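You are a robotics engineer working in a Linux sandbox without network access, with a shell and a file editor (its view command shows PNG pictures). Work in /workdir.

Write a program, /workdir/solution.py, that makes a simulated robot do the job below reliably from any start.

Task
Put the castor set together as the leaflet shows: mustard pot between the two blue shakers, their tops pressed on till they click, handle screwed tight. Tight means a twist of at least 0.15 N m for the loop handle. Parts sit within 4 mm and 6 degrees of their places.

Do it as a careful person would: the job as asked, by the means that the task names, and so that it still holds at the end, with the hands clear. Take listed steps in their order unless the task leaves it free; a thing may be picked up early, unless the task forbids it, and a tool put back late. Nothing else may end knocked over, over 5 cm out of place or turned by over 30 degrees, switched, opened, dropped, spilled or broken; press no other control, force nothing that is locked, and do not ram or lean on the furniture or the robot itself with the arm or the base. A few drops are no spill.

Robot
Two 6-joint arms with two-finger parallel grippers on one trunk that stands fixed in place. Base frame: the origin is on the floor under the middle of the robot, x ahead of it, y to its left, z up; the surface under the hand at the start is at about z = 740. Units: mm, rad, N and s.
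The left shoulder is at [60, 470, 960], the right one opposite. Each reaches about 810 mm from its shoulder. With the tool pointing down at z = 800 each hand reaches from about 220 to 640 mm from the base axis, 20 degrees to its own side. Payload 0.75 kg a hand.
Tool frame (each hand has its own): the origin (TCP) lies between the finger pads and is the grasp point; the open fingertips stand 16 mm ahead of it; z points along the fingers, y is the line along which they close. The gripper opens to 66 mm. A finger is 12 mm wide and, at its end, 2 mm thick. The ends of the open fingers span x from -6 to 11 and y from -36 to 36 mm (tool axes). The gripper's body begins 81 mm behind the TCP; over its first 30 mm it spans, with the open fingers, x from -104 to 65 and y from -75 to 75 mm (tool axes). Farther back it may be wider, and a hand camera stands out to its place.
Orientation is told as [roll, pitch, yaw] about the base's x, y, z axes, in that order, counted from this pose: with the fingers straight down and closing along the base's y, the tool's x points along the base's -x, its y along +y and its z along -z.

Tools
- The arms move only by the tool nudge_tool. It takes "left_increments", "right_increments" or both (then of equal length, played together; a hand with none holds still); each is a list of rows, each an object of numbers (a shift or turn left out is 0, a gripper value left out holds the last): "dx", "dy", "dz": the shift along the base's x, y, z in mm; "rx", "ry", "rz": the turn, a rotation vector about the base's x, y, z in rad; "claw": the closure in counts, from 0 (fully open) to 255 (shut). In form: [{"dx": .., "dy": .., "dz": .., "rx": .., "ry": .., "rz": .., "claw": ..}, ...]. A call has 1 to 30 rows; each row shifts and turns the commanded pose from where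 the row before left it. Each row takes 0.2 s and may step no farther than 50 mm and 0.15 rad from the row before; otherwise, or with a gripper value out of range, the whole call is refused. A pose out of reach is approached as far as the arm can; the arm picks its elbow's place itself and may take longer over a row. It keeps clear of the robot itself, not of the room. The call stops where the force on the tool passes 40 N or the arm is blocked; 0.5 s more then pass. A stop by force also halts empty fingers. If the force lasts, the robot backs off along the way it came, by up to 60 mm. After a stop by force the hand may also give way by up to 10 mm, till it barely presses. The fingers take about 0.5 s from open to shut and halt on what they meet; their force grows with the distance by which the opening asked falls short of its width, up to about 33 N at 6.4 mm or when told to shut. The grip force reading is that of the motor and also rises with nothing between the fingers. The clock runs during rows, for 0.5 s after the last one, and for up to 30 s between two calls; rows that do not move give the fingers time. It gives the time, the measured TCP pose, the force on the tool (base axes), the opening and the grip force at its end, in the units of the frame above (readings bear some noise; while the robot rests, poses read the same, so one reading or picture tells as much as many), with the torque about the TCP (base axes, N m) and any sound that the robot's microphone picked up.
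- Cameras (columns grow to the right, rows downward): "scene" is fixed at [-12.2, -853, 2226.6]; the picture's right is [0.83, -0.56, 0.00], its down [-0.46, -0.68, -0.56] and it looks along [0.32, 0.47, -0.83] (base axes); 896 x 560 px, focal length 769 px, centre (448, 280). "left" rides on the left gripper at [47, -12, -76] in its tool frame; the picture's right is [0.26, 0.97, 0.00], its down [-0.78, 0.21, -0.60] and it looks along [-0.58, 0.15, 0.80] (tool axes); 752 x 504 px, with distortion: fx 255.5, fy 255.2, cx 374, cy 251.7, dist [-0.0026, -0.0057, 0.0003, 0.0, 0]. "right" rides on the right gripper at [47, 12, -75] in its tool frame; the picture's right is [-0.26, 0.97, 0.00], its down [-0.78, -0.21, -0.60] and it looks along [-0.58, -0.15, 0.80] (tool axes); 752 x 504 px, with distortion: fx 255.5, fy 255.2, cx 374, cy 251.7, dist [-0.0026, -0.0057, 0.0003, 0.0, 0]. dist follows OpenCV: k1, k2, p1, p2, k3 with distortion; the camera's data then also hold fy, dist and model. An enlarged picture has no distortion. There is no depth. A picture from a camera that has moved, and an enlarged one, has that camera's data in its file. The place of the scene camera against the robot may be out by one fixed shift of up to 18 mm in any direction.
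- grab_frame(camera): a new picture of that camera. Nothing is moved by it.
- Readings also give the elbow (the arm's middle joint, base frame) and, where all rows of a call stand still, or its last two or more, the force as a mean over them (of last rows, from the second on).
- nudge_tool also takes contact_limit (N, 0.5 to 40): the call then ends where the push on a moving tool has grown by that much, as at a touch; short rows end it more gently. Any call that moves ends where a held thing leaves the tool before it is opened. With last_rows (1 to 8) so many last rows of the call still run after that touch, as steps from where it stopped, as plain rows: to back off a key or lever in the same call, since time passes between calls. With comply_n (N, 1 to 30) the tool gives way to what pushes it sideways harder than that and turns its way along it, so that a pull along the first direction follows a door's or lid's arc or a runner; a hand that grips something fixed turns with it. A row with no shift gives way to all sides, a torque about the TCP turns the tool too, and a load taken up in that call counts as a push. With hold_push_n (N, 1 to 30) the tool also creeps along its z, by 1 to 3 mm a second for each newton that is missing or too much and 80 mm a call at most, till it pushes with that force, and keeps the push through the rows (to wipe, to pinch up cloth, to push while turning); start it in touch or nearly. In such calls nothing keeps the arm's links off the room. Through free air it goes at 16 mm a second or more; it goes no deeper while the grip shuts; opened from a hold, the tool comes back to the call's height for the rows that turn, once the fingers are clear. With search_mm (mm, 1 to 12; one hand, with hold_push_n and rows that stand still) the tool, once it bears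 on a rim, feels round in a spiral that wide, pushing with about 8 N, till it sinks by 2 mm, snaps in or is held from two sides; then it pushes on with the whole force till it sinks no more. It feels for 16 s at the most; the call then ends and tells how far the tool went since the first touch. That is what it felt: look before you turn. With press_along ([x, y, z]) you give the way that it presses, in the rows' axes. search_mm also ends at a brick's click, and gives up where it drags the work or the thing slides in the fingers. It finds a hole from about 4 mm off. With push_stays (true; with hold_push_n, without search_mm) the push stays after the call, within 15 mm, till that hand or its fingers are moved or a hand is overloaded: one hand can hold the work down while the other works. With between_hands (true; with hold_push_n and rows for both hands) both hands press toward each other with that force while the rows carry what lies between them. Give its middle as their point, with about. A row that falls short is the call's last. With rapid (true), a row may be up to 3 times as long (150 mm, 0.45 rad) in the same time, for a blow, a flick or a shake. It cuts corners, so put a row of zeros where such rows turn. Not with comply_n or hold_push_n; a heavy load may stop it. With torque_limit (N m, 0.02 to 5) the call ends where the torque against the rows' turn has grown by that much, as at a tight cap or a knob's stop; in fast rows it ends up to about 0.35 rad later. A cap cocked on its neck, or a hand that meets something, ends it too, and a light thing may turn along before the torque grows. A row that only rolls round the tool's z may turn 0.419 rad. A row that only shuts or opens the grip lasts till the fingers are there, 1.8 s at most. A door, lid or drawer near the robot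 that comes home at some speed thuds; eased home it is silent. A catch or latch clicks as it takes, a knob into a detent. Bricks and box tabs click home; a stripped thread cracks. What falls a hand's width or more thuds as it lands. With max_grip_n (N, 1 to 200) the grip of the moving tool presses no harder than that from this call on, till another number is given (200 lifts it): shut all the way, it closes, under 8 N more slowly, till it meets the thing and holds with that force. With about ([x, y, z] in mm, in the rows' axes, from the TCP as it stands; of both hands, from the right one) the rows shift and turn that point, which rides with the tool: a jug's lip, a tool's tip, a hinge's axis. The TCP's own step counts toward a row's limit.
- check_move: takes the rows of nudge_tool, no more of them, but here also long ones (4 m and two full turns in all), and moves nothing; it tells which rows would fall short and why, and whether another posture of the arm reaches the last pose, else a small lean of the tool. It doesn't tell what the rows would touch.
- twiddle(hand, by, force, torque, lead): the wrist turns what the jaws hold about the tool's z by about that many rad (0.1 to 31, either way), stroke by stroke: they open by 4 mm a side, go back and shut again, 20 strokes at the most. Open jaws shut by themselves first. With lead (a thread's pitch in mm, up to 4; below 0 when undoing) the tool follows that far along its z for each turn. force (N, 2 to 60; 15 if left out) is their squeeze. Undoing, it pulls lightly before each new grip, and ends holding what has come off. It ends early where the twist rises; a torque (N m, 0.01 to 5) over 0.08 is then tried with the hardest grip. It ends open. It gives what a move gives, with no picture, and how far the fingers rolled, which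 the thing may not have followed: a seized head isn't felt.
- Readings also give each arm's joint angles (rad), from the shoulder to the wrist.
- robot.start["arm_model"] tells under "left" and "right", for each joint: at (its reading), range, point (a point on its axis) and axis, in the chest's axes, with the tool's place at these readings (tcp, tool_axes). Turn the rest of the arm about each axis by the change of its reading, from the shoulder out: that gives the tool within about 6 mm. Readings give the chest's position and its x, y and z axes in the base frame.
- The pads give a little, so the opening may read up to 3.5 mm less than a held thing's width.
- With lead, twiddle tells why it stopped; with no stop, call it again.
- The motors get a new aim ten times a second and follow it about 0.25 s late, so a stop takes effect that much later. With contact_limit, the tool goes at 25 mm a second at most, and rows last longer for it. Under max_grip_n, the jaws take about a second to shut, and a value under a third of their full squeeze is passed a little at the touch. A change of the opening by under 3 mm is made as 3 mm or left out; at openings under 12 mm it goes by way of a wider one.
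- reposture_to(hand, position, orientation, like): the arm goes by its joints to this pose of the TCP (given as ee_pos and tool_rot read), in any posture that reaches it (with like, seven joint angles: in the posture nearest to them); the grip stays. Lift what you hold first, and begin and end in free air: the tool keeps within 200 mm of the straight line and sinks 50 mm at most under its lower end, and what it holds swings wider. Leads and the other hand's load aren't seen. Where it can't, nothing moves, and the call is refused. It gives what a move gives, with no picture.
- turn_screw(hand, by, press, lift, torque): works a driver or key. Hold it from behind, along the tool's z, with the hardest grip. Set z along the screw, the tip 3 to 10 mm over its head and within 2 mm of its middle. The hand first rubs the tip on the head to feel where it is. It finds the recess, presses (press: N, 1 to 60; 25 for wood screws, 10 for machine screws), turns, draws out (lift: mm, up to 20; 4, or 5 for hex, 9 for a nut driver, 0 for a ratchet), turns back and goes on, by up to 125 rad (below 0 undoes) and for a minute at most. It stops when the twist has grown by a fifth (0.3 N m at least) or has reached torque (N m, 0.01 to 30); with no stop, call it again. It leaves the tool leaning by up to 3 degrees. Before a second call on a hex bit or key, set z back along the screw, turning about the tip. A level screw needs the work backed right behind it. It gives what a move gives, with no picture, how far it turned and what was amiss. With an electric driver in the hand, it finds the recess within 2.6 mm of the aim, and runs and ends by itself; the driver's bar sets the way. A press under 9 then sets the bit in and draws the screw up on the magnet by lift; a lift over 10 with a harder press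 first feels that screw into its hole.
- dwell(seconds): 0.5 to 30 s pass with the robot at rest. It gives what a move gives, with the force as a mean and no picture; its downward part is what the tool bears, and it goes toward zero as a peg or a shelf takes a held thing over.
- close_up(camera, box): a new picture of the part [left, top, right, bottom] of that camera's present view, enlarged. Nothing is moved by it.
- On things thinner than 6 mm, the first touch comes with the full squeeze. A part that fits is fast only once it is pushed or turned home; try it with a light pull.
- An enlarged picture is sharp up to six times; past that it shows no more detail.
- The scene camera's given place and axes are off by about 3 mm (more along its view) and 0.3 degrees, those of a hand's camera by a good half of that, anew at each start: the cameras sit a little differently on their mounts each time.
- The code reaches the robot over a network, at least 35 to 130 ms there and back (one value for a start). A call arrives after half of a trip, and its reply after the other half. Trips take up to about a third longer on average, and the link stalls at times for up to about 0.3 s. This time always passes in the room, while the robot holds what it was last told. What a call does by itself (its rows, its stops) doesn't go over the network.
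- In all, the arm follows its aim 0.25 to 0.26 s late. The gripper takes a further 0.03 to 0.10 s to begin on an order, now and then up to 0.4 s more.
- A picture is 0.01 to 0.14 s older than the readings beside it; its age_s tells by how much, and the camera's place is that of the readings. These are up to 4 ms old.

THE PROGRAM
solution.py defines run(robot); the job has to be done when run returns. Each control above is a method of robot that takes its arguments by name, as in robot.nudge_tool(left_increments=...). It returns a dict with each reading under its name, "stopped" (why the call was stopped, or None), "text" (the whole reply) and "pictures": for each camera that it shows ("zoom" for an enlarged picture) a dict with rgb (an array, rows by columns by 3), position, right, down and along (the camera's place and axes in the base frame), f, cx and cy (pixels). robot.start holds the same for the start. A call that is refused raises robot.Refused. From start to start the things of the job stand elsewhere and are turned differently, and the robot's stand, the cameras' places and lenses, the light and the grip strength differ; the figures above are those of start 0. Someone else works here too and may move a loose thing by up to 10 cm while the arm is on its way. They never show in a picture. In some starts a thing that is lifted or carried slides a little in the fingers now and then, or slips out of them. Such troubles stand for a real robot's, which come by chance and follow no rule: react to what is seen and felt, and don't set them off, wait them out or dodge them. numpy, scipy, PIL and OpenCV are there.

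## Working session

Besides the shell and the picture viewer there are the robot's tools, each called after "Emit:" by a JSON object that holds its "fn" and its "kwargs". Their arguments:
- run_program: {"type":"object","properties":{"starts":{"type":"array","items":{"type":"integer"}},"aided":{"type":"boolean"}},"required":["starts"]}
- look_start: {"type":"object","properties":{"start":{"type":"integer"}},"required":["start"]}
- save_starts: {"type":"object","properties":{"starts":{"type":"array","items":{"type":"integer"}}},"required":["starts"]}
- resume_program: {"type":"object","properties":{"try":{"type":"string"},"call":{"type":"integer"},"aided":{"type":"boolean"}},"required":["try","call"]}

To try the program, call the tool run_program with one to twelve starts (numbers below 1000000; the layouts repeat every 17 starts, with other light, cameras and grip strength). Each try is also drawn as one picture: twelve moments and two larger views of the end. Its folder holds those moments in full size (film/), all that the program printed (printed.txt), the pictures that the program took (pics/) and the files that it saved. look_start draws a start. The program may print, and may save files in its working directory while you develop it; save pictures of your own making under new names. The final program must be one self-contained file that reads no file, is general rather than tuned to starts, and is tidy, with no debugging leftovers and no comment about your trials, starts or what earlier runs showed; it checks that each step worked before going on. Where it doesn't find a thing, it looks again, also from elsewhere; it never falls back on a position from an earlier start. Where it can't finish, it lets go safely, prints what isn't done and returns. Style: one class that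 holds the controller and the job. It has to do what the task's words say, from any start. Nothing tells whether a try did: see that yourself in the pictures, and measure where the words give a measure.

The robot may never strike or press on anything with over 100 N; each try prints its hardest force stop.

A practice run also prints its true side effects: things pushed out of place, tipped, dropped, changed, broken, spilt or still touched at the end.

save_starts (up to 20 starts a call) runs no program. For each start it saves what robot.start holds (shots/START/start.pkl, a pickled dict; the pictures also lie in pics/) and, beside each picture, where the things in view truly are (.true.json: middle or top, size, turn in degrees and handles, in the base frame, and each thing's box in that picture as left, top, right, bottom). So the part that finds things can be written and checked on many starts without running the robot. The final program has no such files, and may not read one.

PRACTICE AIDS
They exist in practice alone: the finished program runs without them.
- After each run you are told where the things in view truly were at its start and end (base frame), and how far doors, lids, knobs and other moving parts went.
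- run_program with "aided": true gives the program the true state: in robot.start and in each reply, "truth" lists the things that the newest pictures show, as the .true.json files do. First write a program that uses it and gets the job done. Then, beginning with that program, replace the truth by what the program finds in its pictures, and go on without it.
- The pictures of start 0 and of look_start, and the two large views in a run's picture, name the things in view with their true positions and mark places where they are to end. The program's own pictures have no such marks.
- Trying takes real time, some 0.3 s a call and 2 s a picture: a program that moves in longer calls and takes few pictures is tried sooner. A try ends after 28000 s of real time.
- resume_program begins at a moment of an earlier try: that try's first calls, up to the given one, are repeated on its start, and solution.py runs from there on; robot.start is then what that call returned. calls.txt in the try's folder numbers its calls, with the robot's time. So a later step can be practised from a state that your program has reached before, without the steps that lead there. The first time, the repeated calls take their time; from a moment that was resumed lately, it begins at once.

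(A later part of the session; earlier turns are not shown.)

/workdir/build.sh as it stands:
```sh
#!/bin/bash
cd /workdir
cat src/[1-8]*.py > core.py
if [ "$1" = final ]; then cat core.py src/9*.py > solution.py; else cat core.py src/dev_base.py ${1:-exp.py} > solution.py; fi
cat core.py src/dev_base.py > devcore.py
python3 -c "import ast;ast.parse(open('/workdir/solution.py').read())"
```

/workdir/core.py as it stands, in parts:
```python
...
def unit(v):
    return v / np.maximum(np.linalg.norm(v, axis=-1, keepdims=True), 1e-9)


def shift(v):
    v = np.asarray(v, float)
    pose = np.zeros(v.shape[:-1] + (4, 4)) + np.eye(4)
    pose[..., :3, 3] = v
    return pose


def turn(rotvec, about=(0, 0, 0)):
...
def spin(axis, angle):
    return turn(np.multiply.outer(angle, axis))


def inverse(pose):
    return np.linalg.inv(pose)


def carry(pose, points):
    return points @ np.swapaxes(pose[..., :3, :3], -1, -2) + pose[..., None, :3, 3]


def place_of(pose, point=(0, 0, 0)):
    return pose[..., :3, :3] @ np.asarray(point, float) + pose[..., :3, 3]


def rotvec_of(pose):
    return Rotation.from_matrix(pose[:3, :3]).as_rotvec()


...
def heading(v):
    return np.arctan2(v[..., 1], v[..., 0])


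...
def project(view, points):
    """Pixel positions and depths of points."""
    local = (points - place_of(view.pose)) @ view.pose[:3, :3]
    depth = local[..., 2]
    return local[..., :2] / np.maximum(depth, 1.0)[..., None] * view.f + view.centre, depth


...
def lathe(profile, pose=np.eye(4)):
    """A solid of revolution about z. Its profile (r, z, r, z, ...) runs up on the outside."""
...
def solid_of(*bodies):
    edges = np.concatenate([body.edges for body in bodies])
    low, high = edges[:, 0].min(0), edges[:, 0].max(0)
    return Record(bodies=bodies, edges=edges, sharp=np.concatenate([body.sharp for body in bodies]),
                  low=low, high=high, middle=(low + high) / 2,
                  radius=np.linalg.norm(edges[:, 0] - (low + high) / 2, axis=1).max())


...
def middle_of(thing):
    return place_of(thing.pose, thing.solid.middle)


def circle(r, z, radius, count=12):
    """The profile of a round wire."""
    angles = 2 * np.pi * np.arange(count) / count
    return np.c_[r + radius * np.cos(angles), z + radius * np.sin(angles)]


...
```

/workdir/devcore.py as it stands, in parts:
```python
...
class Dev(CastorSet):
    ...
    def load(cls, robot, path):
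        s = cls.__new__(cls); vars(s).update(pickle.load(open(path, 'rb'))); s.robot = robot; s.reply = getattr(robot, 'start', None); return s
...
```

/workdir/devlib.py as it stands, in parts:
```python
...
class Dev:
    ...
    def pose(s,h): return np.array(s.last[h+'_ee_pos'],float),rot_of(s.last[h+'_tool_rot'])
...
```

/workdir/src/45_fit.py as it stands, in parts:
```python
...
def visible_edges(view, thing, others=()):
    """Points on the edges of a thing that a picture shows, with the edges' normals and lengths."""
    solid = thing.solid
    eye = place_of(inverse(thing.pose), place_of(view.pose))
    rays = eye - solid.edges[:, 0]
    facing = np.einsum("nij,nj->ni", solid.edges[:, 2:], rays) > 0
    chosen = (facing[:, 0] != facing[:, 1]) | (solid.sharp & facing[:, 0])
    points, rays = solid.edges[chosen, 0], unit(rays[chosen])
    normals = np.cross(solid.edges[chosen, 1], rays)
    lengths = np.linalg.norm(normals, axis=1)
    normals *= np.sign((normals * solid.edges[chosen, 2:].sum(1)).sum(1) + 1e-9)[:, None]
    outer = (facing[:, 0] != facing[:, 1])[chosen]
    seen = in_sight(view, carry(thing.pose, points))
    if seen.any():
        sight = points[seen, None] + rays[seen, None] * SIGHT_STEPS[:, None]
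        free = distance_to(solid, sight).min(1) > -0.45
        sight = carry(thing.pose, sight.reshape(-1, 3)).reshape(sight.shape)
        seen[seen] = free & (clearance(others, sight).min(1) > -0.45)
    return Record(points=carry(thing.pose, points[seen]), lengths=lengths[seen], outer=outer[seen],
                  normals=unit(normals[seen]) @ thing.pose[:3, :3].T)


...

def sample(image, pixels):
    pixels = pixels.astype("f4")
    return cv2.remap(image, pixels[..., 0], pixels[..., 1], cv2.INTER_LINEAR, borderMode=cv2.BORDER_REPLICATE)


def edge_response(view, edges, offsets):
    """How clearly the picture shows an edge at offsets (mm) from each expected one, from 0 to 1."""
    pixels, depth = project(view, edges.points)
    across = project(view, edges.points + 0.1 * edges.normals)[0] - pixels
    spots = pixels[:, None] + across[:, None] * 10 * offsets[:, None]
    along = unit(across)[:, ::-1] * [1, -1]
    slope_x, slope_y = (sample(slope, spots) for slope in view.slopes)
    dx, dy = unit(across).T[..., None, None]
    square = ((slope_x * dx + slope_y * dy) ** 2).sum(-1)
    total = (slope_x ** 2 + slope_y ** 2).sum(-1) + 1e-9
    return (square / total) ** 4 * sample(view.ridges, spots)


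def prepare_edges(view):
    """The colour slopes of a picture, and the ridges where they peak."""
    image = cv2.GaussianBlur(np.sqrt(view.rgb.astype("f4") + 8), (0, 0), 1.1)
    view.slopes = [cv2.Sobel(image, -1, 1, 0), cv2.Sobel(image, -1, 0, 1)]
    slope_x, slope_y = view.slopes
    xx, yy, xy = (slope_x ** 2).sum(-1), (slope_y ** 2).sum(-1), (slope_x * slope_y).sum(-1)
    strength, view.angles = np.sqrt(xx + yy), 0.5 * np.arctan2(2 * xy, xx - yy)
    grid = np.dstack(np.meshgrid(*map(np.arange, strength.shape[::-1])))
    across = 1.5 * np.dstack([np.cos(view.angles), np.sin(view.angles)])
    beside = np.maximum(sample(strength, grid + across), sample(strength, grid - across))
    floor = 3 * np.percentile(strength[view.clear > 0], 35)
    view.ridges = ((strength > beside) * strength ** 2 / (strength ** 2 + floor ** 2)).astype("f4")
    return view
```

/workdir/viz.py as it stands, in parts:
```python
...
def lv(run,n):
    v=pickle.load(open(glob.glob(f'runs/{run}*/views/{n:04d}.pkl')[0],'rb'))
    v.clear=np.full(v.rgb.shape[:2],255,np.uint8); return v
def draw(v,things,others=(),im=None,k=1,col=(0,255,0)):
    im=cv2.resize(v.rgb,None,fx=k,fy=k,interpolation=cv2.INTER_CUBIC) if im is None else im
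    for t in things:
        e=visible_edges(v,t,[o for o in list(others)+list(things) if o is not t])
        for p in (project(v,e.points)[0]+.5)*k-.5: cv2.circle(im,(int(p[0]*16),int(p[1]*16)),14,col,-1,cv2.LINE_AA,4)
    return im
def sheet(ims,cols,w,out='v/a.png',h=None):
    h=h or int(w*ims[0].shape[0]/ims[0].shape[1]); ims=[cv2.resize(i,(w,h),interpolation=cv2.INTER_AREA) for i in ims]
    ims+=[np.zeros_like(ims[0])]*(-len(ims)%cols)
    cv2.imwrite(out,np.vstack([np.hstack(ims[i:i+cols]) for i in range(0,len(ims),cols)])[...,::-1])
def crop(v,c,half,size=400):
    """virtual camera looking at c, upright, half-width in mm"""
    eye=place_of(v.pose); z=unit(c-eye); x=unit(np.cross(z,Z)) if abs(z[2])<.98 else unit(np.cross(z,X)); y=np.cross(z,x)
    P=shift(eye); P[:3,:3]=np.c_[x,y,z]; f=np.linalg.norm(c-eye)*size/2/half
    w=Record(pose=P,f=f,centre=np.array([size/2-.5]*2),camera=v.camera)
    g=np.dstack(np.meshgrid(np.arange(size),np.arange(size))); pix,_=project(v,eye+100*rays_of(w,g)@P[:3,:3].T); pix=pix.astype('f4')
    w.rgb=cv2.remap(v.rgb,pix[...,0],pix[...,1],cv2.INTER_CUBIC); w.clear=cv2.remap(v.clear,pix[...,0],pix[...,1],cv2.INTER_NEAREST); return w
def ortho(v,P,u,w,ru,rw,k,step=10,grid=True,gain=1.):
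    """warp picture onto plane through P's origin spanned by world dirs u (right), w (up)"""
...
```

View /workdir/v/a.png

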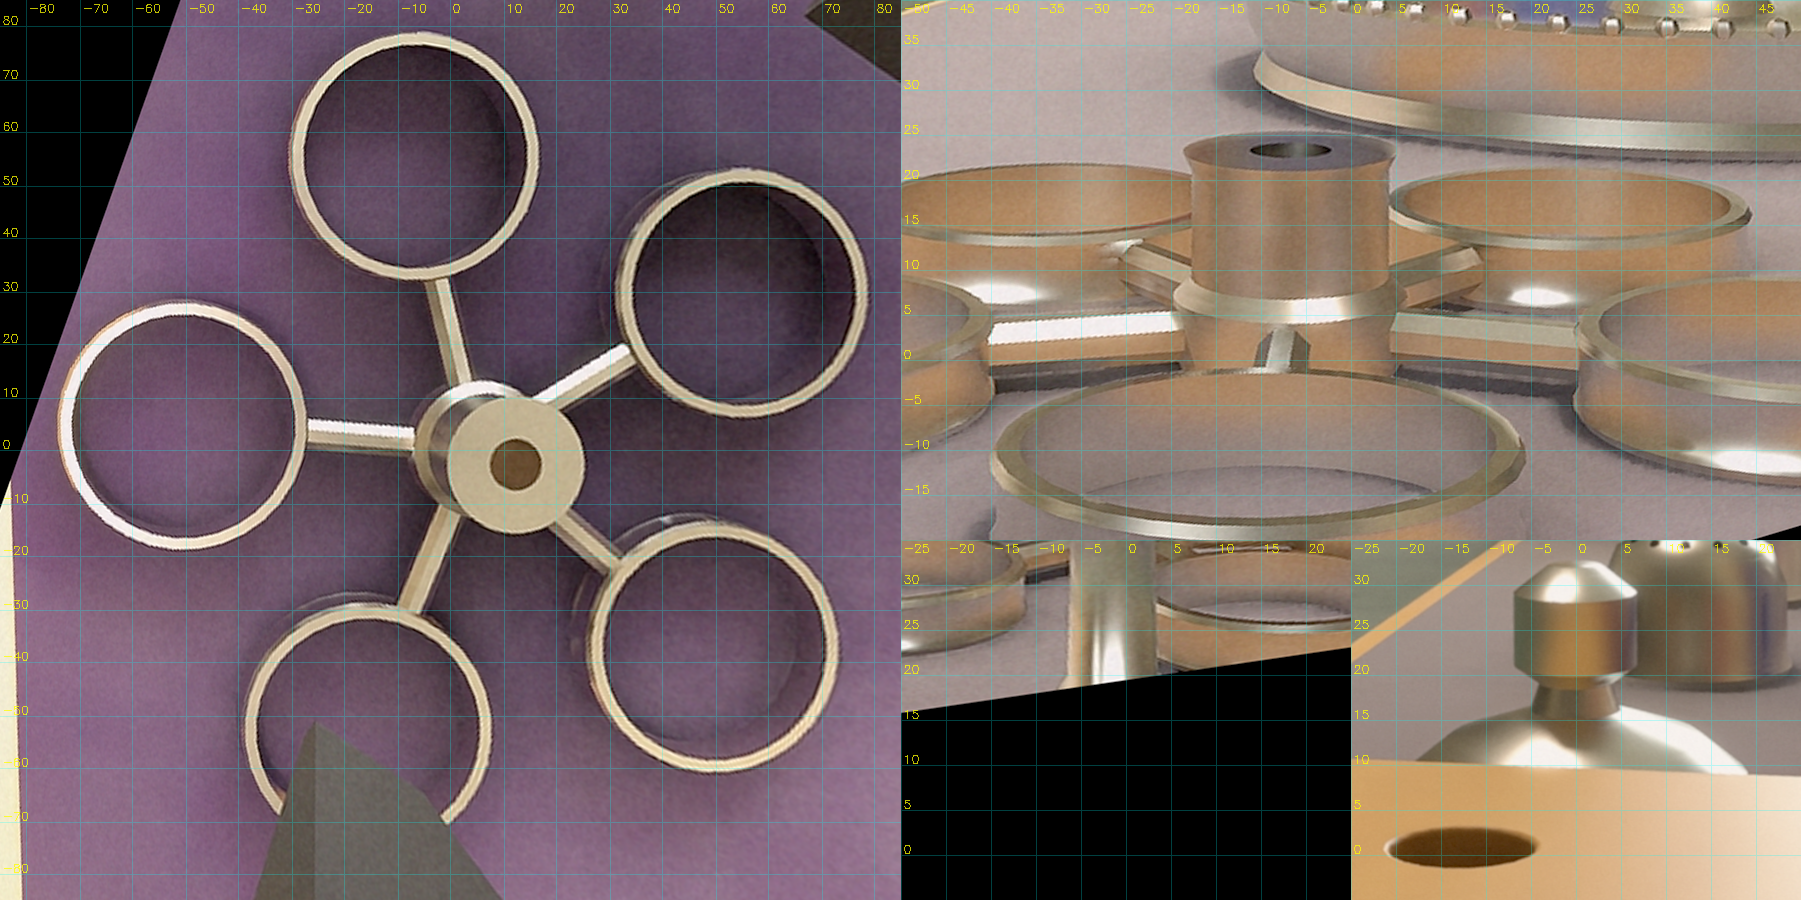

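```bash
cd /workdir; cat > src/40_parts.py <<'E'
# ---------------------------------------------------------------- the parts and the gripper

TABLE_TOP, BOARD_TOP = 740.0, 749.0
RING_PLACES = [spin(Z, 0.4 * np.pi * ring) @ shift(57 * X) for ring in range(5)]
TRAY_FLOOR, POST_COLLAR, POST_TOP = 14.0, 42.0, 77.0

SOLIDS = {
    "stand": solid_of(lathe([
        0, 0, 83, 0, 83, 2, 81, 6, 81.5, 11, 84, 16, 84, 21, 80.5, 21, 80, 14, 16, 14, 12.5, 20, 8, 24.5,
        10.2, 32.5, 8, 38, 11.3, 40.5, 11.3, 42, 3.9, 42, 3.9, 74.5, 3.1, 75.3, 3.1, 77, 0, 77])),
    "frame": solid_of(
        lathe([4.5, 0, 11.2, 0, 11.5, 4, 13, 7, 11.2, 10, 11.2, 21, 12, 24, 4.5, 24]),
        *[lathe([21, 0, 23.4, 0, 23.4, 10, 21, 10], place) for place in RING_PLACES],
        *[lathe([0, -46, 2.6, -46, 2.6, -23, 0, -23], place @ shift(4 * Z) @ spin(Y, np.pi / 2))
          for place in RING_PLACES]),
    "cruet": solid_of(lathe([
        0, 0, 18, 0, 19.3, 2, 19.3, 54, 18.8, 59, 17, 63.5, 13, 68, 10.5, 73, 9.2, 78, 9.2, 85, 11.7, 90.5,
        11.7, 93, 6, 93, 6, 70, 0, 70])),
    "shaker": solid_of(lathe([
        0, 0, 18, 0, 19.3, 2, 19.3, 50, 19, 56, 15.6, 64, 12, 64, 12, 73, 11, 74, 9.5, 74, 9.5, 73.5, 0, 73.5])),
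    "pot": solid_of(lathe([0, 0, 18, 0, 19.3, 2, 19.3, 58, 14.3, 58, 14.3, 20, 0, 20])),
    "stopper": solid_of(lathe([
        0, 0, 4.3, 0, 5.5, 2.5, 5.5, 13, 8.8, 13, 8.8, 16, 5, 18, 5, 20, 9.2, 26, 9.2, 33.5, 3.8, 40, 0, 40])),
    "top": solid_of(lathe([
        12.3, 0, 15, 0, 14.6, 3, 14.6, 11, 13.8, 15, 11.8, 18.7, 8, 21.5, 4, 22.7, 0, 23, 0, 11, 12.3, 11])),
    "lid": solid_of(lathe([
        0, 0, 13.5, 0, 13.5, 6, 19, 6, 19, 8, 12, 13.3, 5, 15.5, 4, 19.5, 6.9, 20.5, 6.9, 28, 3, 31.5, 0, 32])),
    "handle": solid_of(
        lathe([4, 0, 11, 0, 9, 10, 8.8, 13, 4.8, 19, 4.6, 41, 7.3, 47, 4.3, 53, 5.5, 64, 0, 64, 0, 12, 4, 12]),
        lathe(circle(18.8, 0, 4.2), shift(84 * Z) @ spin(X, np.pi / 2)),
        lathe([0, 106, 2.6, 107, 3.6, 109.4, 2.6, 112, 0, 113])),
}

# A finger as two convex pieces, from the middle of its gripping face; x, y, z in the tool's axes.
FINGER = [np.array([(x, y, z) for z, xs, ys in sections for x in xs for y in ys]) for sections in (
    [(15.5, (-3.5, 6.5), (0, 2)), (-36, (-21.5, 17.5), (4.3, 24)), (-57, (-28, 22), (6.2, 26))],
    [(-38, (0, 18), (4.5, 24.5)), (-46, (0, 25), (5.2, 26)), (-57, (-28, 27.5), (6.2, 26)), (-80, (-21, 21), (7, 26))])]
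SIGHT_STEPS = np.r_[np.arange(1.5, 30, 1.5), np.arange(30, 200, 4.0)]


def finger_pieces(opening):
    return [(piece + opening / 2 * Y) * [1, side, 1] for piece in FINGER for side in (-1, 1)]


E
python3 - <<'E'
s=open('/workdir/src/45_fit.py').read()
a=s.index('def edge_response'); b=s.index('def prepare_edges')
s=s[:a]+'''def edge_response(view, edges, offsets):
    """How clearly the picture shows an edge at offsets (mm) from each expected one, from 0 to 1."""
    pixels = project(view, edges.points)[0]
    across = 10 * (project(view, edges.points + 0.1 * edges.normals)[0] - pixels)
    spots = (pixels[:, None] + across[:, None] * offsets[:, None]).astype("f4")
    cosine, sine = np.moveaxis(cv2.remap(view.ridges, spots, None, cv2.INTER_LINEAR), -1, 0)
    along = (project(view, edges.points + 0.1 * edges.runs)[0] - pixels)
    angle = 2 * heading(along)[:, None] + np.pi
    strength = np.hypot(cosine, sine)
    agreement = (cosine * np.cos(angle) + sine * np.sin(angle)) / (strength + 1e-6)
    return strength * np.exp(6 * (agreement - 1))


def prepare_edges(view):
    """Marks the ridges of a picture's colour slope, each with twice its angle and its strength."""
    image = cv2.GaussianBlur(np.sqrt(view.rgb.astype("f4") + 8), (0, 0), 1.2)
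    slope_x, slope_y = cv2.Sobel(image, -1, 1, 0), cv2.Sobel(image, -1, 0, 1)
    xx, yy, xy = (slope_x ** 2).sum(-1), (slope_y ** 2).sum(-1), (slope_x * slope_y).sum(-1)
    power, angles = xx + yy, np.arctan2(2 * xy, xx - yy)
    grid = np.dstack(np.meshgrid(*map(np.arange, power.shape[::-1]))).astype("f4")
    across = 1.8 * np.dstack([np.cos(angles / 2), np.sin(angles / 2)])
    beside = np.maximum(*(cv2.remap(power, grid + way, None, cv2.INTER_LINEAR) for way in (across, -across)))
    floor = 20 * np.percentile(power[view.clear > 0], 35)
    strength = (power > beside) * (view.clear > 0) * power / (power + floor)
    view.ridges = (np.dstack([np.cos(angles), np.sin(angles)]) * strength[..., None]).astype("f4")
    return view


def fit(thing, views, others, spread, blurs=(2.0, 1.0, 0.5), axes=None):
    """Moves a thing till its edges lie on those in the pictures, and scores how well they do.

    The spread tells how far it may be from its pose now: three shifts and three turns, in the axes
    given (the base's, at its middle, if none are). Each blur (mm) makes one round.
    """
    axes = shift(middle_of(thing)) if axes is None else axes
    spread, start, moved = np.array(spread, float), thing.pose, np.zeros(6)
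    chance = np.random.default_rng(0).normal(size=(500, 6))
    thing.score, thing.evidence = 0.0, 0.0
    for number, blur in enumerate(blurs):
        reach = 3 * blur + (0 if number else 2.5 * max(spread[:3].max(), 0.5 * thing.solid.radius * spread[3:].max()))
        offsets = np.linspace(-reach, reach, 2 * int(reach / 0.25) + 1)
        seen = [(view, visible_edges(view, thing, others)) for view in views]
        seen = [(view, edges) for view, edges in seen if len(edges.points) > 4]
        if not seen:
            return thing
        points, normals, weights = (np.concatenate([getattr(edges, key) for _, edges in seen])
                                    for key in ("points", "normals", "lengths"))
        slopes = np.c_[normals @ axes[:3, :3], np.cross(points - place_of(axes), normals) @ axes[:3, :3]] * spread
        response = np.concatenate([edge_response(view, edges, offsets) for view, edges in seen])
        weights = weights / weights.sum() * min(weights.sum(), 150) / 1.5
        step = np.zeros(6)
        if number == 0:
            kernel = np.exp(-0.5 * ((offsets[::3, None] - offsets) / blur) ** 2).astype("f4")
            soft = np.column_stack([(response * row).max(1) for row in kernel])
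            for width in (1.0, 1.0, 0.5, 0.25):
                steps = np.r_[[step], step + width * np.random.default_rng(int(4 * width)).permuted(chance, axis=0)]
                columns = np.clip(np.round((slopes @ steps.T + reach) / (3 * offsets[1] - 3 * offsets[0])), 0, len(kernel) - 1)
                merit = weights @ np.take_along_axis(soft, columns.astype(int), 1) - 0.5 * (steps ** 2).sum(1)
                step = steps[merit.argmax()]
        for _ in range(6):
            gaps = offsets - (slopes @ step)[:, None]
            pull = response * np.exp(-0.5 * (gaps / blur) ** 2)
            near = pull ** 4 + 1e-12
            gap, support = (near * gaps).sum(1) / near.sum(1), pull.max(1)
            weighted = slopes.T * weights * support / blur ** 2
            step = step + np.linalg.solve(weighted @ slopes + np.eye(6), weighted @ gap - moved - step)
        moved = moved + step
        change = moved * spread
        thing.pose = axes @ shift(change[:3]) @ turn(change[3:]) @ inverse(axes) @ start
        thing.score = weights @ support / weights.sum()
        thing.evidence = sum(edges.lengths.sum() for _, edges in seen)
    return thing


'''
s=s.replace('''    normals = np.cross(solid.edges[chosen, 1], rays)
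''','''    runs = solid.edges[chosen, 1]
    normals = np.cross(runs, rays)
''').replace('''normals=unit(normals[seen]) @ thing.pose[:3, :3].T)''','''normals=unit(normals[seen]) @ thing.pose[:3, :3].T, runs=runs[seen] @ thing.pose[:3, :3].T)''')
a=s.index('def sample'); b=s.index('def edge_response'); s=s[:a]+s[b:]
open('/workdir/src/45_fit.py','w').write(s)
E
./build.sh; cat > t5.py <<'E'
from viz import *
import time,sys
D={'stand':((469,-32),[('007',46),('007',51),('008',212),('008',218)],95),'post':((469,-32),[('007',51),('008',211),('008',217)],42),'frame':((483,180),[('007',57),('007',62),('008',223),('008',228)],85),'handle':((517,312),[('007',162),('007',167),('008',233),('008',237)],62),
'cruet':((588,-397),[('007',68),('007',73),('008',279),('008',285)],52),'shaker':((533,-248),[('007',113),('007',118),('008',261),('008',266)],44),'pot':((610,-326),[('007',123),('007',128),('008',270),('008',275)],38),
'stopper':((647,-142),[('007',78),('007',83),('008',290),('008',295)],24),'top':((461,-180),[('007',143),('007',146),('008',243),('008',248)],22),'lid':((466,-354),[('007',133),('007',138),('008',253),('008',257)],24)}
ims=[]
for k in sys.argv[1:]:
    xy,ns,half=D[k]; t=Record(solid=SOLIDS['stand' if k=='post' else k],pose=shift([xy[0]-4,xy[1],749.7])@spin(Z,{'frame':np.radians(31),'handle':np.radians(-88)}.get(k,0)))
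    V=[prepare_edges(lv(*n)) for n in ns]; t0=time.time()
    fit(t,V,[],[3,3,2,.01,.01,.1],(1.5,1,.6)); print(k,place_of(t.pose),np.degrees(rotvec_of(t.pose)),round(t.score,2),round(time.time()-t0,2),'s',end=' ')
    for v in V:
        u=Record(**vars(t)); fit(u,[v],[],[.5,.5,.5,.002,.002,.01],(.7,.4)); print(place_of(u.pose)-place_of(t.pose),round(u.score,2),end=' ')
        ims.append(draw(crop(v,middle_of(t),half,470),[u]))
    ims+=[ims[0]*0]*(4-len(V)); print()
sheet(ims,4,470)
E
python3 t5.py stand post frame handle
```

```text
stand [465.57 -31.72 748.89] [-0.03  0.11  0.04] 0.46 0.63 s [ 0.05  0.4  -0.39] 0.51 [ 0.36 -0.16  0.21] 0.47 [-0.17 -0.06  0.13] 0.29 [-0.13 -0.43 -0.13] 0.39 
post [465.51 -32.06 749.12] [0.06 0.1  0.05] 0.47 0.47 s [0.33 0.04 0.08] 0.47 [-0.3  -0.05  0.2 ] 0.33 [-0.12 -0.13 -0.29] 0.42 
frame [483.68 179.89 748.47] [-0.12  0.03 31.26] 0.44 1.01 s [-0.21  0.08  0.5 ] 0.6 [0.88 0.38 1.32] 0.4 [ 0.29  0.18 -0.57] 0.39 [-0.33 -0.18 -0.38] 0.34 
handle [514.28 311.79 753.85] [  0.01   0.11 -88.84] 0.37 0.25 s [ 0.34 -0.11  0.53] 0.31 [0.17 0.02 1.08] 0.31 [-0.07  0.02  0.23] 0.4 [ 0.1  -0.02 -0.29] 0.37 
```

View /workdir/v/a.png

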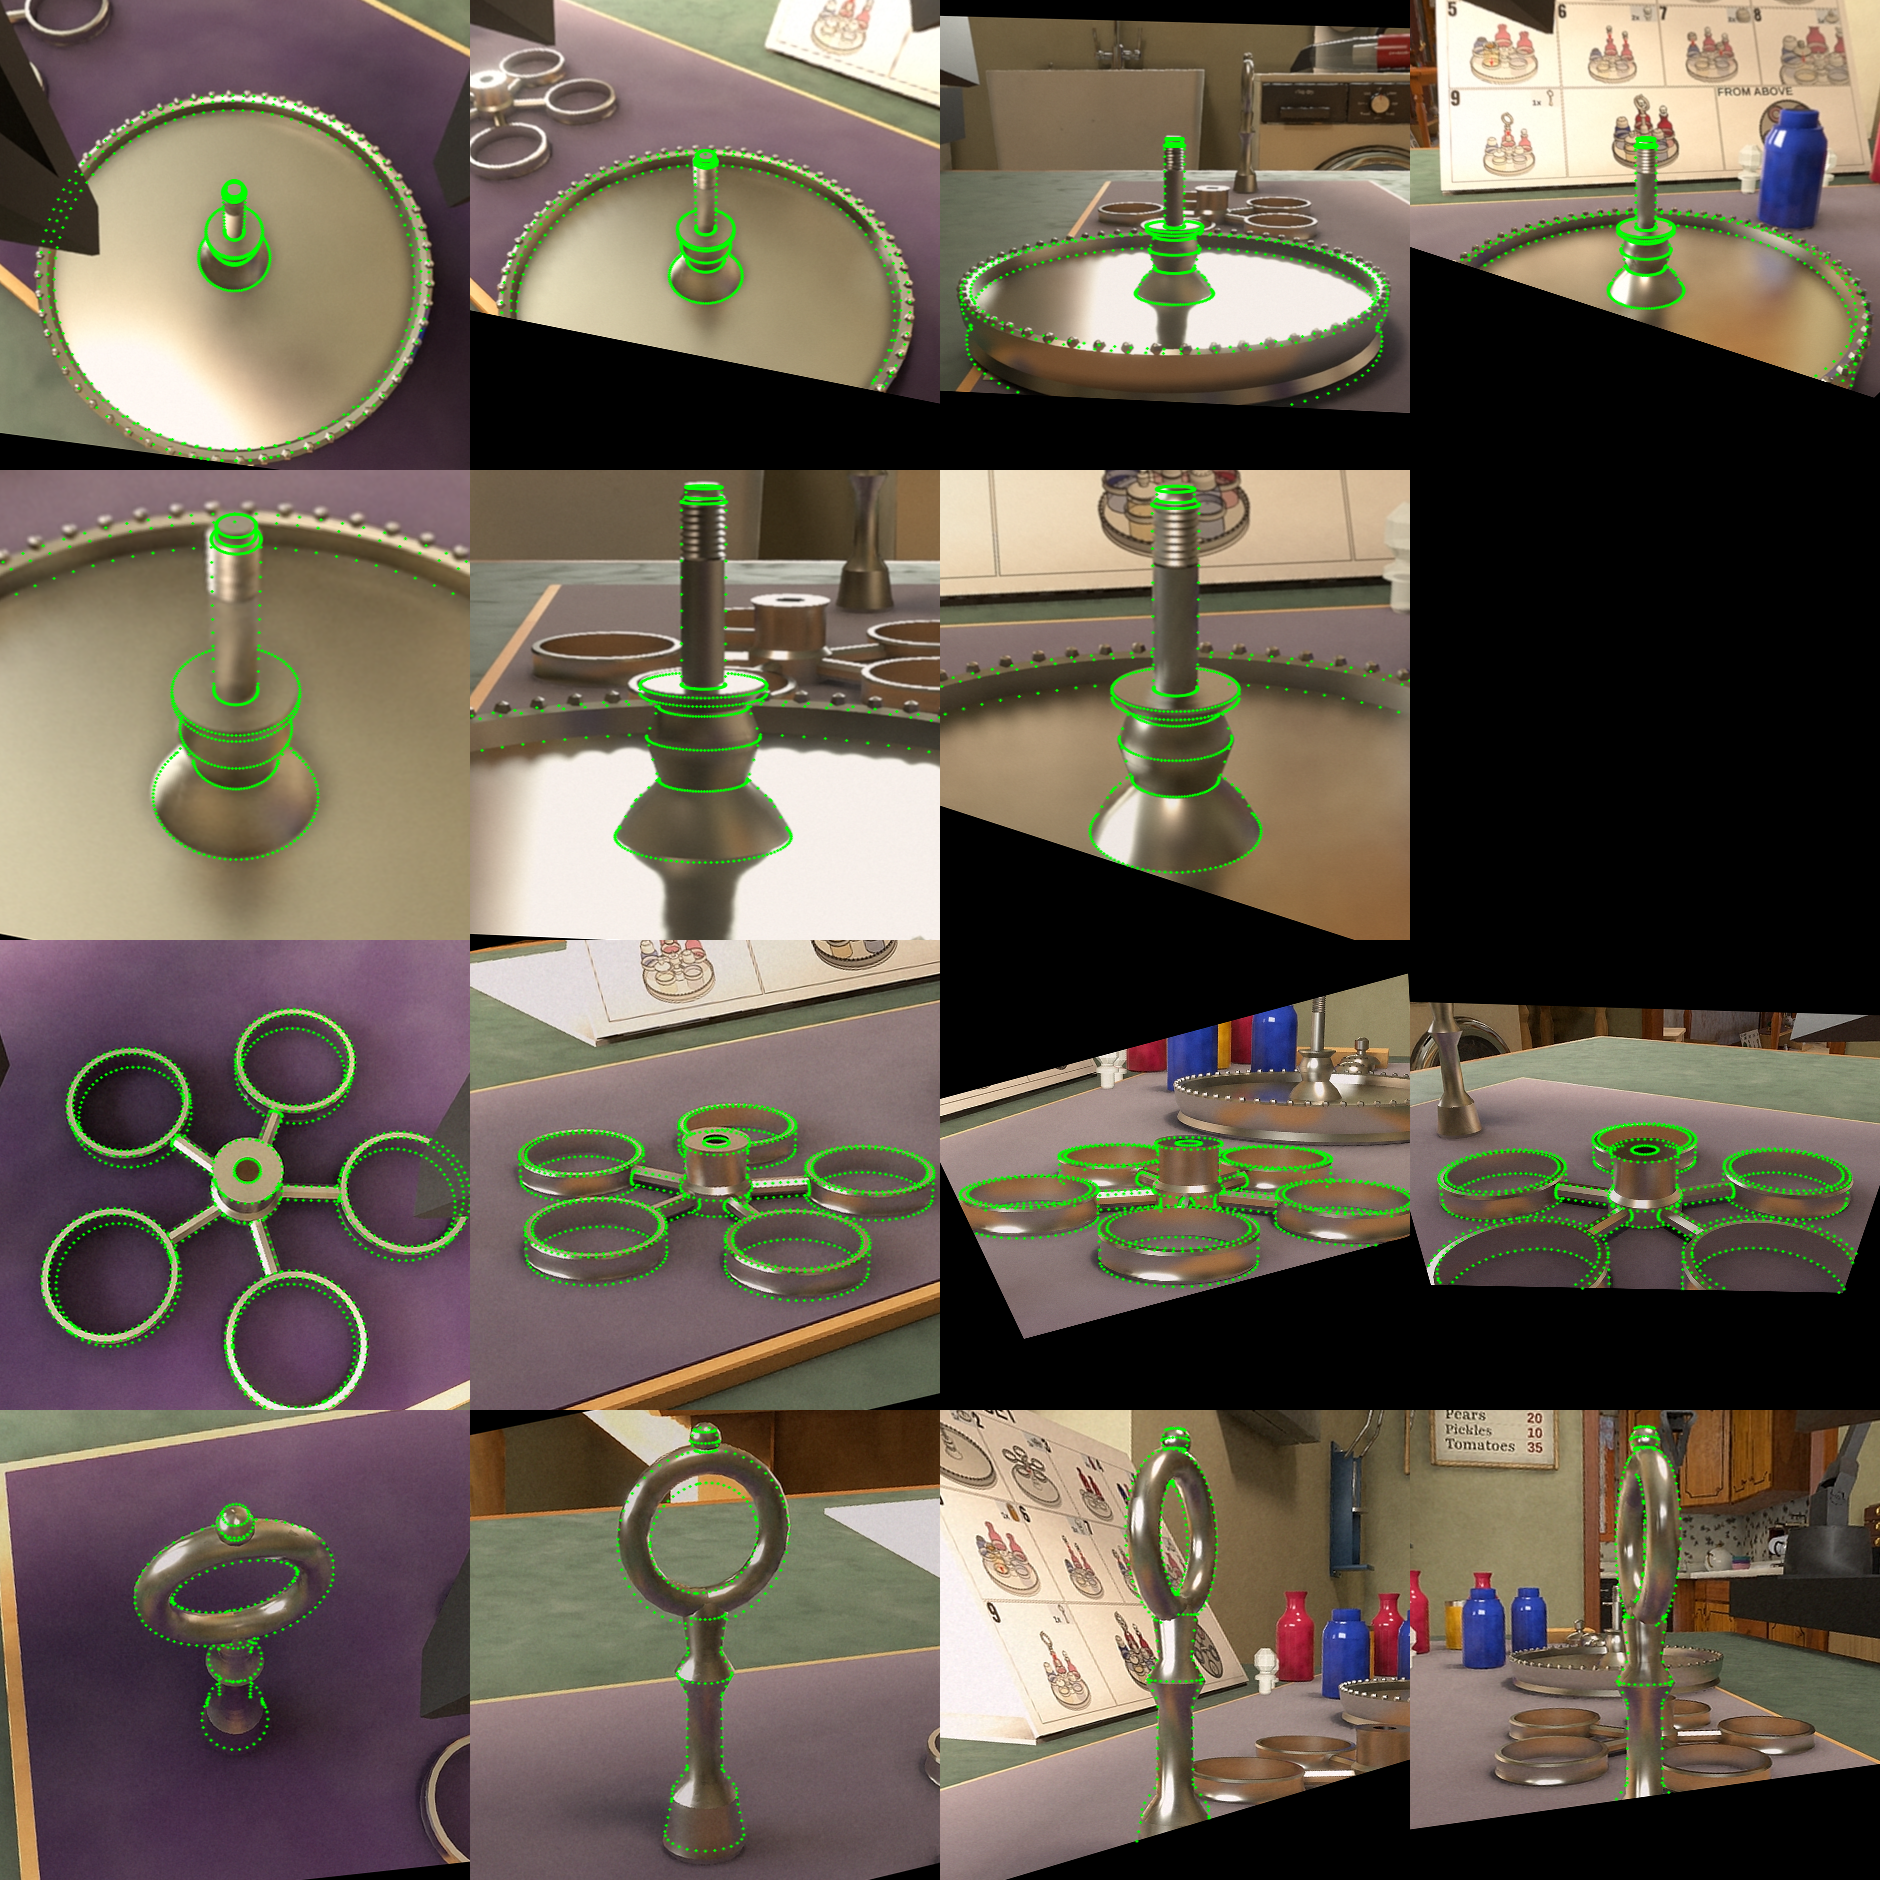

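```bash
cd /workdir; cat > t6.py <<'E'
from viz import *
import time,sys
exec(open('t5.py').read().split('ims=[]')[0].split('import time,sys')[1])
P={'stand':[0, 0, 83, 0, 83, 2, 81, 6, 81.5, 11, 84, 16, 84, 21, 80.5, 21, 80, 14, 16, 14, 12.5, 20, 8, 24.5,10.2, 32.5, 8, 38, 11.3, 40.5, 11.3, 42, 3.9, 42, 3.9, 74.5, 3.1, 75.3, 3.1, 77, 0, 77],
'frame':[4.5, 0, 11.2, 0, 11.5, 4, 13, 7, 11.2, 10, 11.2, 21, 12, 24, 4.5, 24]+[21,.01,23.2,.01,23.4,8,21,9]+[57,4,2.6],
'cruet':[0, 0, 18, 0, 19.3, 2, 19.3, 54, 18.8, 59, 17, 63.5, 13, 68, 10.5, 73, 9.2, 78, 9.2, 85, 11.7, 90.5,11.7, 93, 6, 93, 6, 70, 0, 70],
'shaker':[0, 0, 18, 0, 19.3, 2, 19.3, 50, 19, 56, 15.6, 64, 12, 64, 12, 73, 11, 74, 9.5, 74, 9.5, 73.5, 0, 73.5],
'pot':[0, 0, 18, 0, 19.3, 2, 19.3, 58, 14.3, 58, 14.3, 20, 0, 20],
'stopper':[0, 0, 4.3, 0, 5.5, 2.5, 5.5, 13, 8.8, 13, 8.8, 16, 5, 18, 5, 20, 9.2, 26, 9.2, 33.5, 3.8, 40, 0, 40],
'top':[12.3, 0, 15, 0, 14.6, 3, 14.6, 11, 13.8, 15, 11.8, 18.7, 8, 21.5, 4, 22.7, 0, 23, 0, 11, 12.3, 11],
'lid':[0, 0, 13.5, 0, 13.5, 6, 19, 6, 19, 8, 12, 13.3, 5, 15.5, 4, 19.5, 6.9, 20.5, 6.9, 28, 3, 31.5, 0, 32],
'handle':[4, 0, 11, 0, 9, 14, 4.8, 22, 4.6, 45, 7.3, 51, 4.3, 57, 5.5, 69, 0, 69, 0, 12, 4, 12]+[18.5,4.3,90,113.7,3.6]}
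def make(k,p):
    if k=='frame':
        R=[spin(Z, 0.4*np.pi*r)@shift(p[24]*X) for r in range(5)]
        return solid_of(lathe(p[:16]),*[lathe(p[16:24],r) for r in R],*[lathe([0,-46,p[26],-46,p[26],-23,0,-23],r@shift(p[25]*Z)@spin(Y,np.pi/2)) for r in R])
    if k=='handle':
        z,r=p[25:27]; return solid_of(lathe(p[:22]),lathe(circle(p[22],0,p[23]),shift(p[24]*Z)@spin(X,np.pi/2)),lathe([0,z-r,r*.71,z-r*.71,r,z,r*.71,z+r*.71,0,z+r]))
    return solid_of(lathe(p))
for k in sys.argv[1:]:
    xy,ns,half=D[k]; ns=ns+([('008',211),('008',217)] if k=='stand' else []); p0=np.array(P[k],float); p=p0.copy()
    t=Record(solid=make(k,p),pose=shift([xy[0]-3.5,xy[1],749.2])@spin(Z,{'frame':np.radians(31),'handle':np.radians(-88)}.get(k,0)))
    V=[prepare_edges(lv(*n)) for n in ns]; off=np.linspace(-1.2,1.2,17)
    for sweep,st in enumerate((.6,.4,.25,.15)):
        t.solid=make(k,p); fit(t,V,[],[3,3,.1,.003,.003,.1],(1,.6)); U=[fit(Record(**vars(t)),[v],[],[.2,.2,.2,.001,.001,.005],(.6,.4)) for v in V]
        def ev(p):
            s=make(k,p); a=b=0
            for v,u in zip(V,U):
                e=visible_edges(v,Record(solid=s,pose=u.pose)); a+=e.lengths@((edge_response(v,e,off)*np.exp(-.5*(off/(st*.6+.2))**2)).max(1)-.2)
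            return a-.6*((p-p0)**2).sum()
        best=ev(p)
        for i in np.nonzero(p0)[0]:
            for sg in(1,-1):
                ok=False
                while 1:
                    q=p.copy(); q[i]+=sg*st; s=ev(q)
                    if s>best: best,p,ok=s,q,True
                    else: break
                if ok: break
    print(k,[round(float(x),1) for x in p],[round(u.score,2) for u in U],place_of(t.pose))
E
export OMP_NUM_THREADS=1; (python3 t6.py stand cruet stopper top lid > o1.txt &  python3 t6.py frame handle shaker pot > o2.txt; wait); cat o1.txt o2.txt
```

```text
stand [0.0, 0.0, 81.4, 0.0, 83.2, 2.9, 80.2, 6.2, 83.5, 10.8, 85.6, 18.0, 85.2, 20.8, 80.3, 20.8, 79.8, 14.4, 16.1, 14.4, 12.5, 20.0, 8.0, 24.5, 10.2, 32.8, 8.0, 38.4, 11.1, 42.6, 10.8, 42.2, 3.9, 42.6, 3.6, 75.2, 3.6, 75.3, 3.2, 77.6, 0.0, 77.0] [np.float64(0.57), np.float64(0.54), np.float64(0.44), np.float64(0.45), np.float64(0.46), np.float64(0.49)] [465.3  -31.84 749.13]
cruet [0.0, 0.0, 17.5, 0.0, 19.3, 3.0, 19.8, 54.2, 19.6, 59.4, 18.4, 63.5, 14.1, 68.6, 10.8, 73.0, 9.4, 77.6, 9.2, 87.3, 11.1, 90.8, 12.0, 93.6, 6.2, 93.6, 6.8, 70.8, 0.0, 70.0] [np.float64(0.59), np.float64(0.5), np.float64(0.59), np.float64(0.75)] [ 583.95 -397.27  749.43]
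stopper [0.0, 0.0, 4.1, 0.0, 5.5, 2.0, 4.8, 12.7, 9.1, 13.2, 8.9, 16.1, 4.8, 18.0, 4.8, 20.0, 9.3, 25.4, 9.2, 34.4, 3.8, 40.2, 0.0, 40.0] [np.float64(0.53), np.float64(0.42), np.float64(0.47), np.float64(0.15)] [ 644.14 -141.68  749.46]
top [12.3, 0.0, 15.2, 0.0, 14.8, 3.3, 14.4, 12.1, 13.8, 15.4, 12.4, 18.7, 7.4, 21.5, 5.9, 22.7, 0.0, 23.0, 0.0, 11.0, 12.3, 11.0] [np.float64(0.39), np.float64(0.32), np.float64(0.36), np.float64(0.32)] [ 457.55 -180.53  749.36]
lid [0.0, 0.0, 15.5, 0.0, 13.4, 6.0, 19.0, 7.8, 19.0, 8.4, 14.8, 13.3, 5.0, 16.6, 4.2, 19.5, 6.9, 21.5, 6.9, 29.6, 3.6, 32.4, 0.0, 32.7] [np.float64(0.6), np.float64(0.44), np.float64(0.23), np.float64(0.27)] [ 462.54 -354.27  749.33]
frame [4.8, 0.0, 12.8, 0.0, 12.8, 5.2, 13.6, 7.8, 10.9, 9.6, 10.6, 20.5, 12.0, 23.7, 4.7, 23.6, 21.6, -1.0, 23.7, 0.6, 23.4, 8.8, 21.3, 9.0, 57.4, 3.1, 2.4] [np.float64(0.63), np.float64(0.28), np.float64(0.42), np.float64(0.44)] [483.83 179.77 749.12]
handle [4.0, 0.0, 11.6, 0.0, 9.2, 14.3, 4.8, 22.2, 4.6, 45.9, 7.9, 51.4, 4.5, 57.8, 5.8, 69.0, 0.0, 69.0, 0.0, 12.0, 4.0, 12.0, 19.0, 3.7, 90.6, 113.1, 4.0] [np.float64(0.39), np.float64(0.49), np.float64(0.43), np.float64(0.33)] [514.26 311.81 749.28]
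shaker [0.0, 0.0, 18.0, 0.0, 19.3, 1.5, 19.4, 50.0, 19.6, 54.5, 15.4, 64.2, 12.0, 64.2, 11.8, 73.0, 10.9, 74.2, 8.9, 74.3, 8.9, 74.3, 0.0, 74.1] [np.float64(0.61), np.float64(0.53), np.float64(0.61), np.float64(0.6)] [ 529.08 -248.32  749.49]
pot [0.0, 0.0, 18.0, 0.0, 19.9, 2.0, 19.9, 58.0, 14.4, 58.1, 14.3, 20.8, 0.0, 20.0] [np.float64(0.57), np.float64(0.66), np.float64(0.53), np.float64(0.59)] [ 606.87 -326.34  749.6 ]
```

```bash
cd /workdir; python3 - <<'E'
s=open('src/40_parts.py').read()
a=s.index('RING_PLACES ='); b=s.index('# A finger')
s=s[:a]+'''RING_PLACES = [spin(Z, 0.4 * np.pi * ring) @ shift(57.2 * X) for ring in range(5)]
TRAY_FLOOR, POST_COLLAR, POST_TOP = 14.0, 42.0, 77.0

SOLIDS = {
    "stand": solid_of(lathe([
        0, 0, 82, 0, 83, 2.5, 80.5, 6, 83.3, 11, 85, 17, 85, 20.5, 80.3, 20.5, 79.8, 14, 16, 14, 12.5, 20, 8, 24.3,
        10.2, 32.5, 8, 38, 11, 42.2, 3.9, 42.2, 3.9, 74.5, 3.1, 77.2, 0, 77.2])),
    "frame": solid_of(
        lathe([4.6, 0, 12.5, 0, 13.2, 7.5, 10.9, 9.6, 10.8, 20.5, 12, 23.7, 4.6, 23.7]),
        *[lathe([21.3, 0, 23.5, 0, 23.5, 8.8, 21.3, 9], place) for place in RING_PLACES],
        *[lathe([0, -46, 2.4, -46, 2.4, -23, 0, -23], place @ shift(3.3 * Z) @ spin(Y, np.pi / 2))
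          for place in RING_PLACES]),
    "cruet": solid_of(lathe([
        0, 0, 17.8, 0, 19.4, 2.5, 19.6, 54, 19.4, 59, 18, 63.5, 13.8, 68.5, 10.7, 73, 9.3, 77.5, 9.2, 86.5,
        11.4, 90.7, 11.9, 93.3, 6.1, 93.3, 6.1, 70, 0, 70])),
    "shaker": solid_of(lathe([
        0, 0, 17.8, 0, 19.4, 2, 19.4, 55, 15.4, 64, 12, 64, 11.9, 73, 10.9, 74.1, 9, 74.1, 9, 73.8, 0, 73.8])),
    "pot": solid_of(lathe([0, 0, 17.8, 0, 19.6, 2, 19.8, 58, 14.4, 58, 14.4, 20, 0, 20])),
    "stopper": solid_of(lathe([
        0, 0, 4.1, 0, 5.4, 2.2, 5.4, 13, 9, 13, 9, 16, 4.9, 18, 4.9, 20, 9.2, 25.5, 9.2, 34.2, 3.8, 40.2, 0, 40.2])),
    "top": solid_of(lathe([
        12.3, 0, 15.2, 0, 14.7, 3.2, 14.5, 12, 13.8, 15.3, 12.2, 18.6, 8, 21.5, 4.5, 22.7, 0, 23, 0, 11, 12.3, 11])),
    "lid": solid_of(lathe([
        0, 0, 13.6, 0, 13.6, 6, 19, 6.5, 19, 8.3, 14, 13.2, 5, 16.3, 4.1, 19.5, 6.9, 21.2, 6.9, 29, 3.3, 32, 0, 32.4])),
    "handle": solid_of(
        lathe([4, 0, 11.2, 0, 9.2, 14, 4.8, 22, 4.6, 45.5, 7.7, 51.3, 4.5, 57.5, 5.7, 69, 0, 69, 0, 12, 4, 12]),
        lathe(circle(19, 0, 3.9), shift(90.5 * Z) @ spin(X, np.pi / 2)),
        lathe([0, 109.5, 2.7, 110.6, 3.8, 113.3, 2.7, 116, 0, 117])),
}

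'''+s[b:]
open('src/40_parts.py','w').write(s)
E
./build.sh; cat > t7.py <<'E'
from viz import *
ims=[]
for n in (176,182,188):
    v=lv('008',n); im=(255*(v.rgb/255.)**.6).astype('u1')
    for p in finger_pieces(v.openings['right']):
        p=carry(v.tools['right'],p); q=np.concatenate([a+np.linspace(0,1,30)[:,None]*(b-a) for a,b in combinations(p,2)]); uv,d=project(v,q); uv=uv[d>5]
        cv2.polylines(im,[cv2.convexHull(uv.astype('i4'))],True,(0,255,0),1)
    ims.append(im)
v=lv('007',5); im=(255*(v.rgb/255.)**.6).astype('u1'); st=pickle.load(open('runs/007_start2/state_cal.pkl','rb')); L=st['arms']['left']; T=v.pose@inverse(L.mount)
for p in finger_pieces(66):
    p=carry(T,p); q=np.concatenate([a+np.linspace(0,1,30)[:,None]*(b-a) for a,b in combinations(p,2)]); uv,d=project(v,q); uv=uv[d>5]
    cv2.polylines(im,[cv2.convexHull(uv.astype('i4'))],True,(0,255,0),1)
sheet(ims+[im],2,700)
E
python3 t7.py
```

```text
(no output)
```

View /workdir/v/a.png

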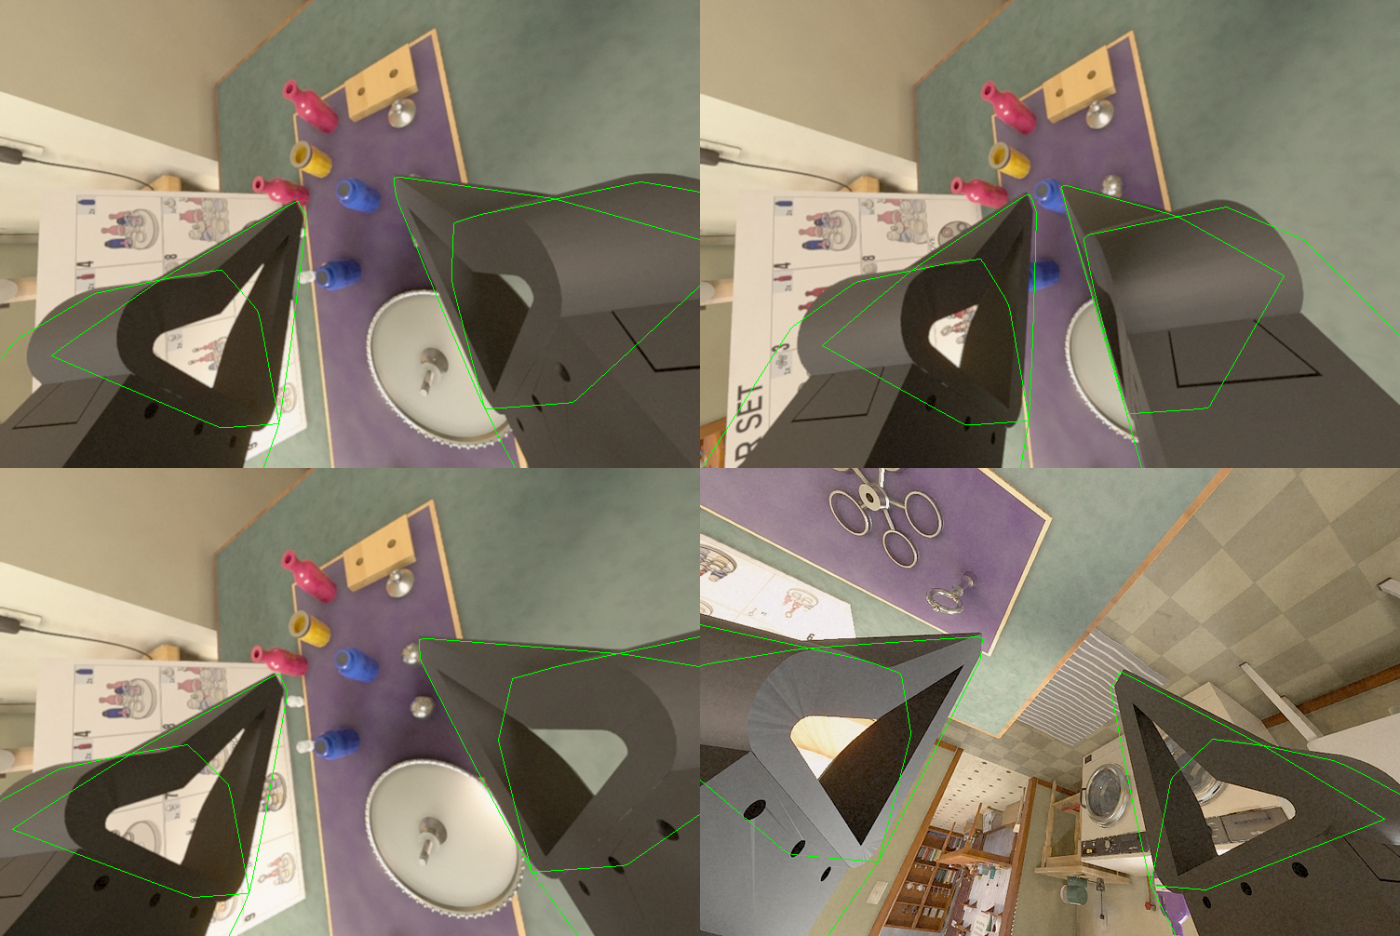

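```bash
cd /workdir
cat > t7.py <<'E'
from viz import *
B=shift([523.3,-33,749])@spin(Z,np.radians(-88))
a=ortho(lv('007',3),place_of(B),B[:3,0],B[:3,1],(-450,450),(-150,150),2,20,gain=.8)
b=ortho(lv('008',188),place_of(B,[0,0,16]),B[:3,0],B[:3,1],(280,430),(-140,10),4,10,gain=.8)
c=ortho(lv('007',162),place_of(B),B[:3,0],B[:3,1],(-430,-280),(-60,90),4,10,gain=.8)
d=cv2.resize(lv('007',3).rgb[20:400,520:896],(600,600))
cv2.imwrite('v/a.png',np.vstack([a,np.hstack([b,c,d])])[...,::-1])
E
python3 t7.py
```

```text
(no output)
```

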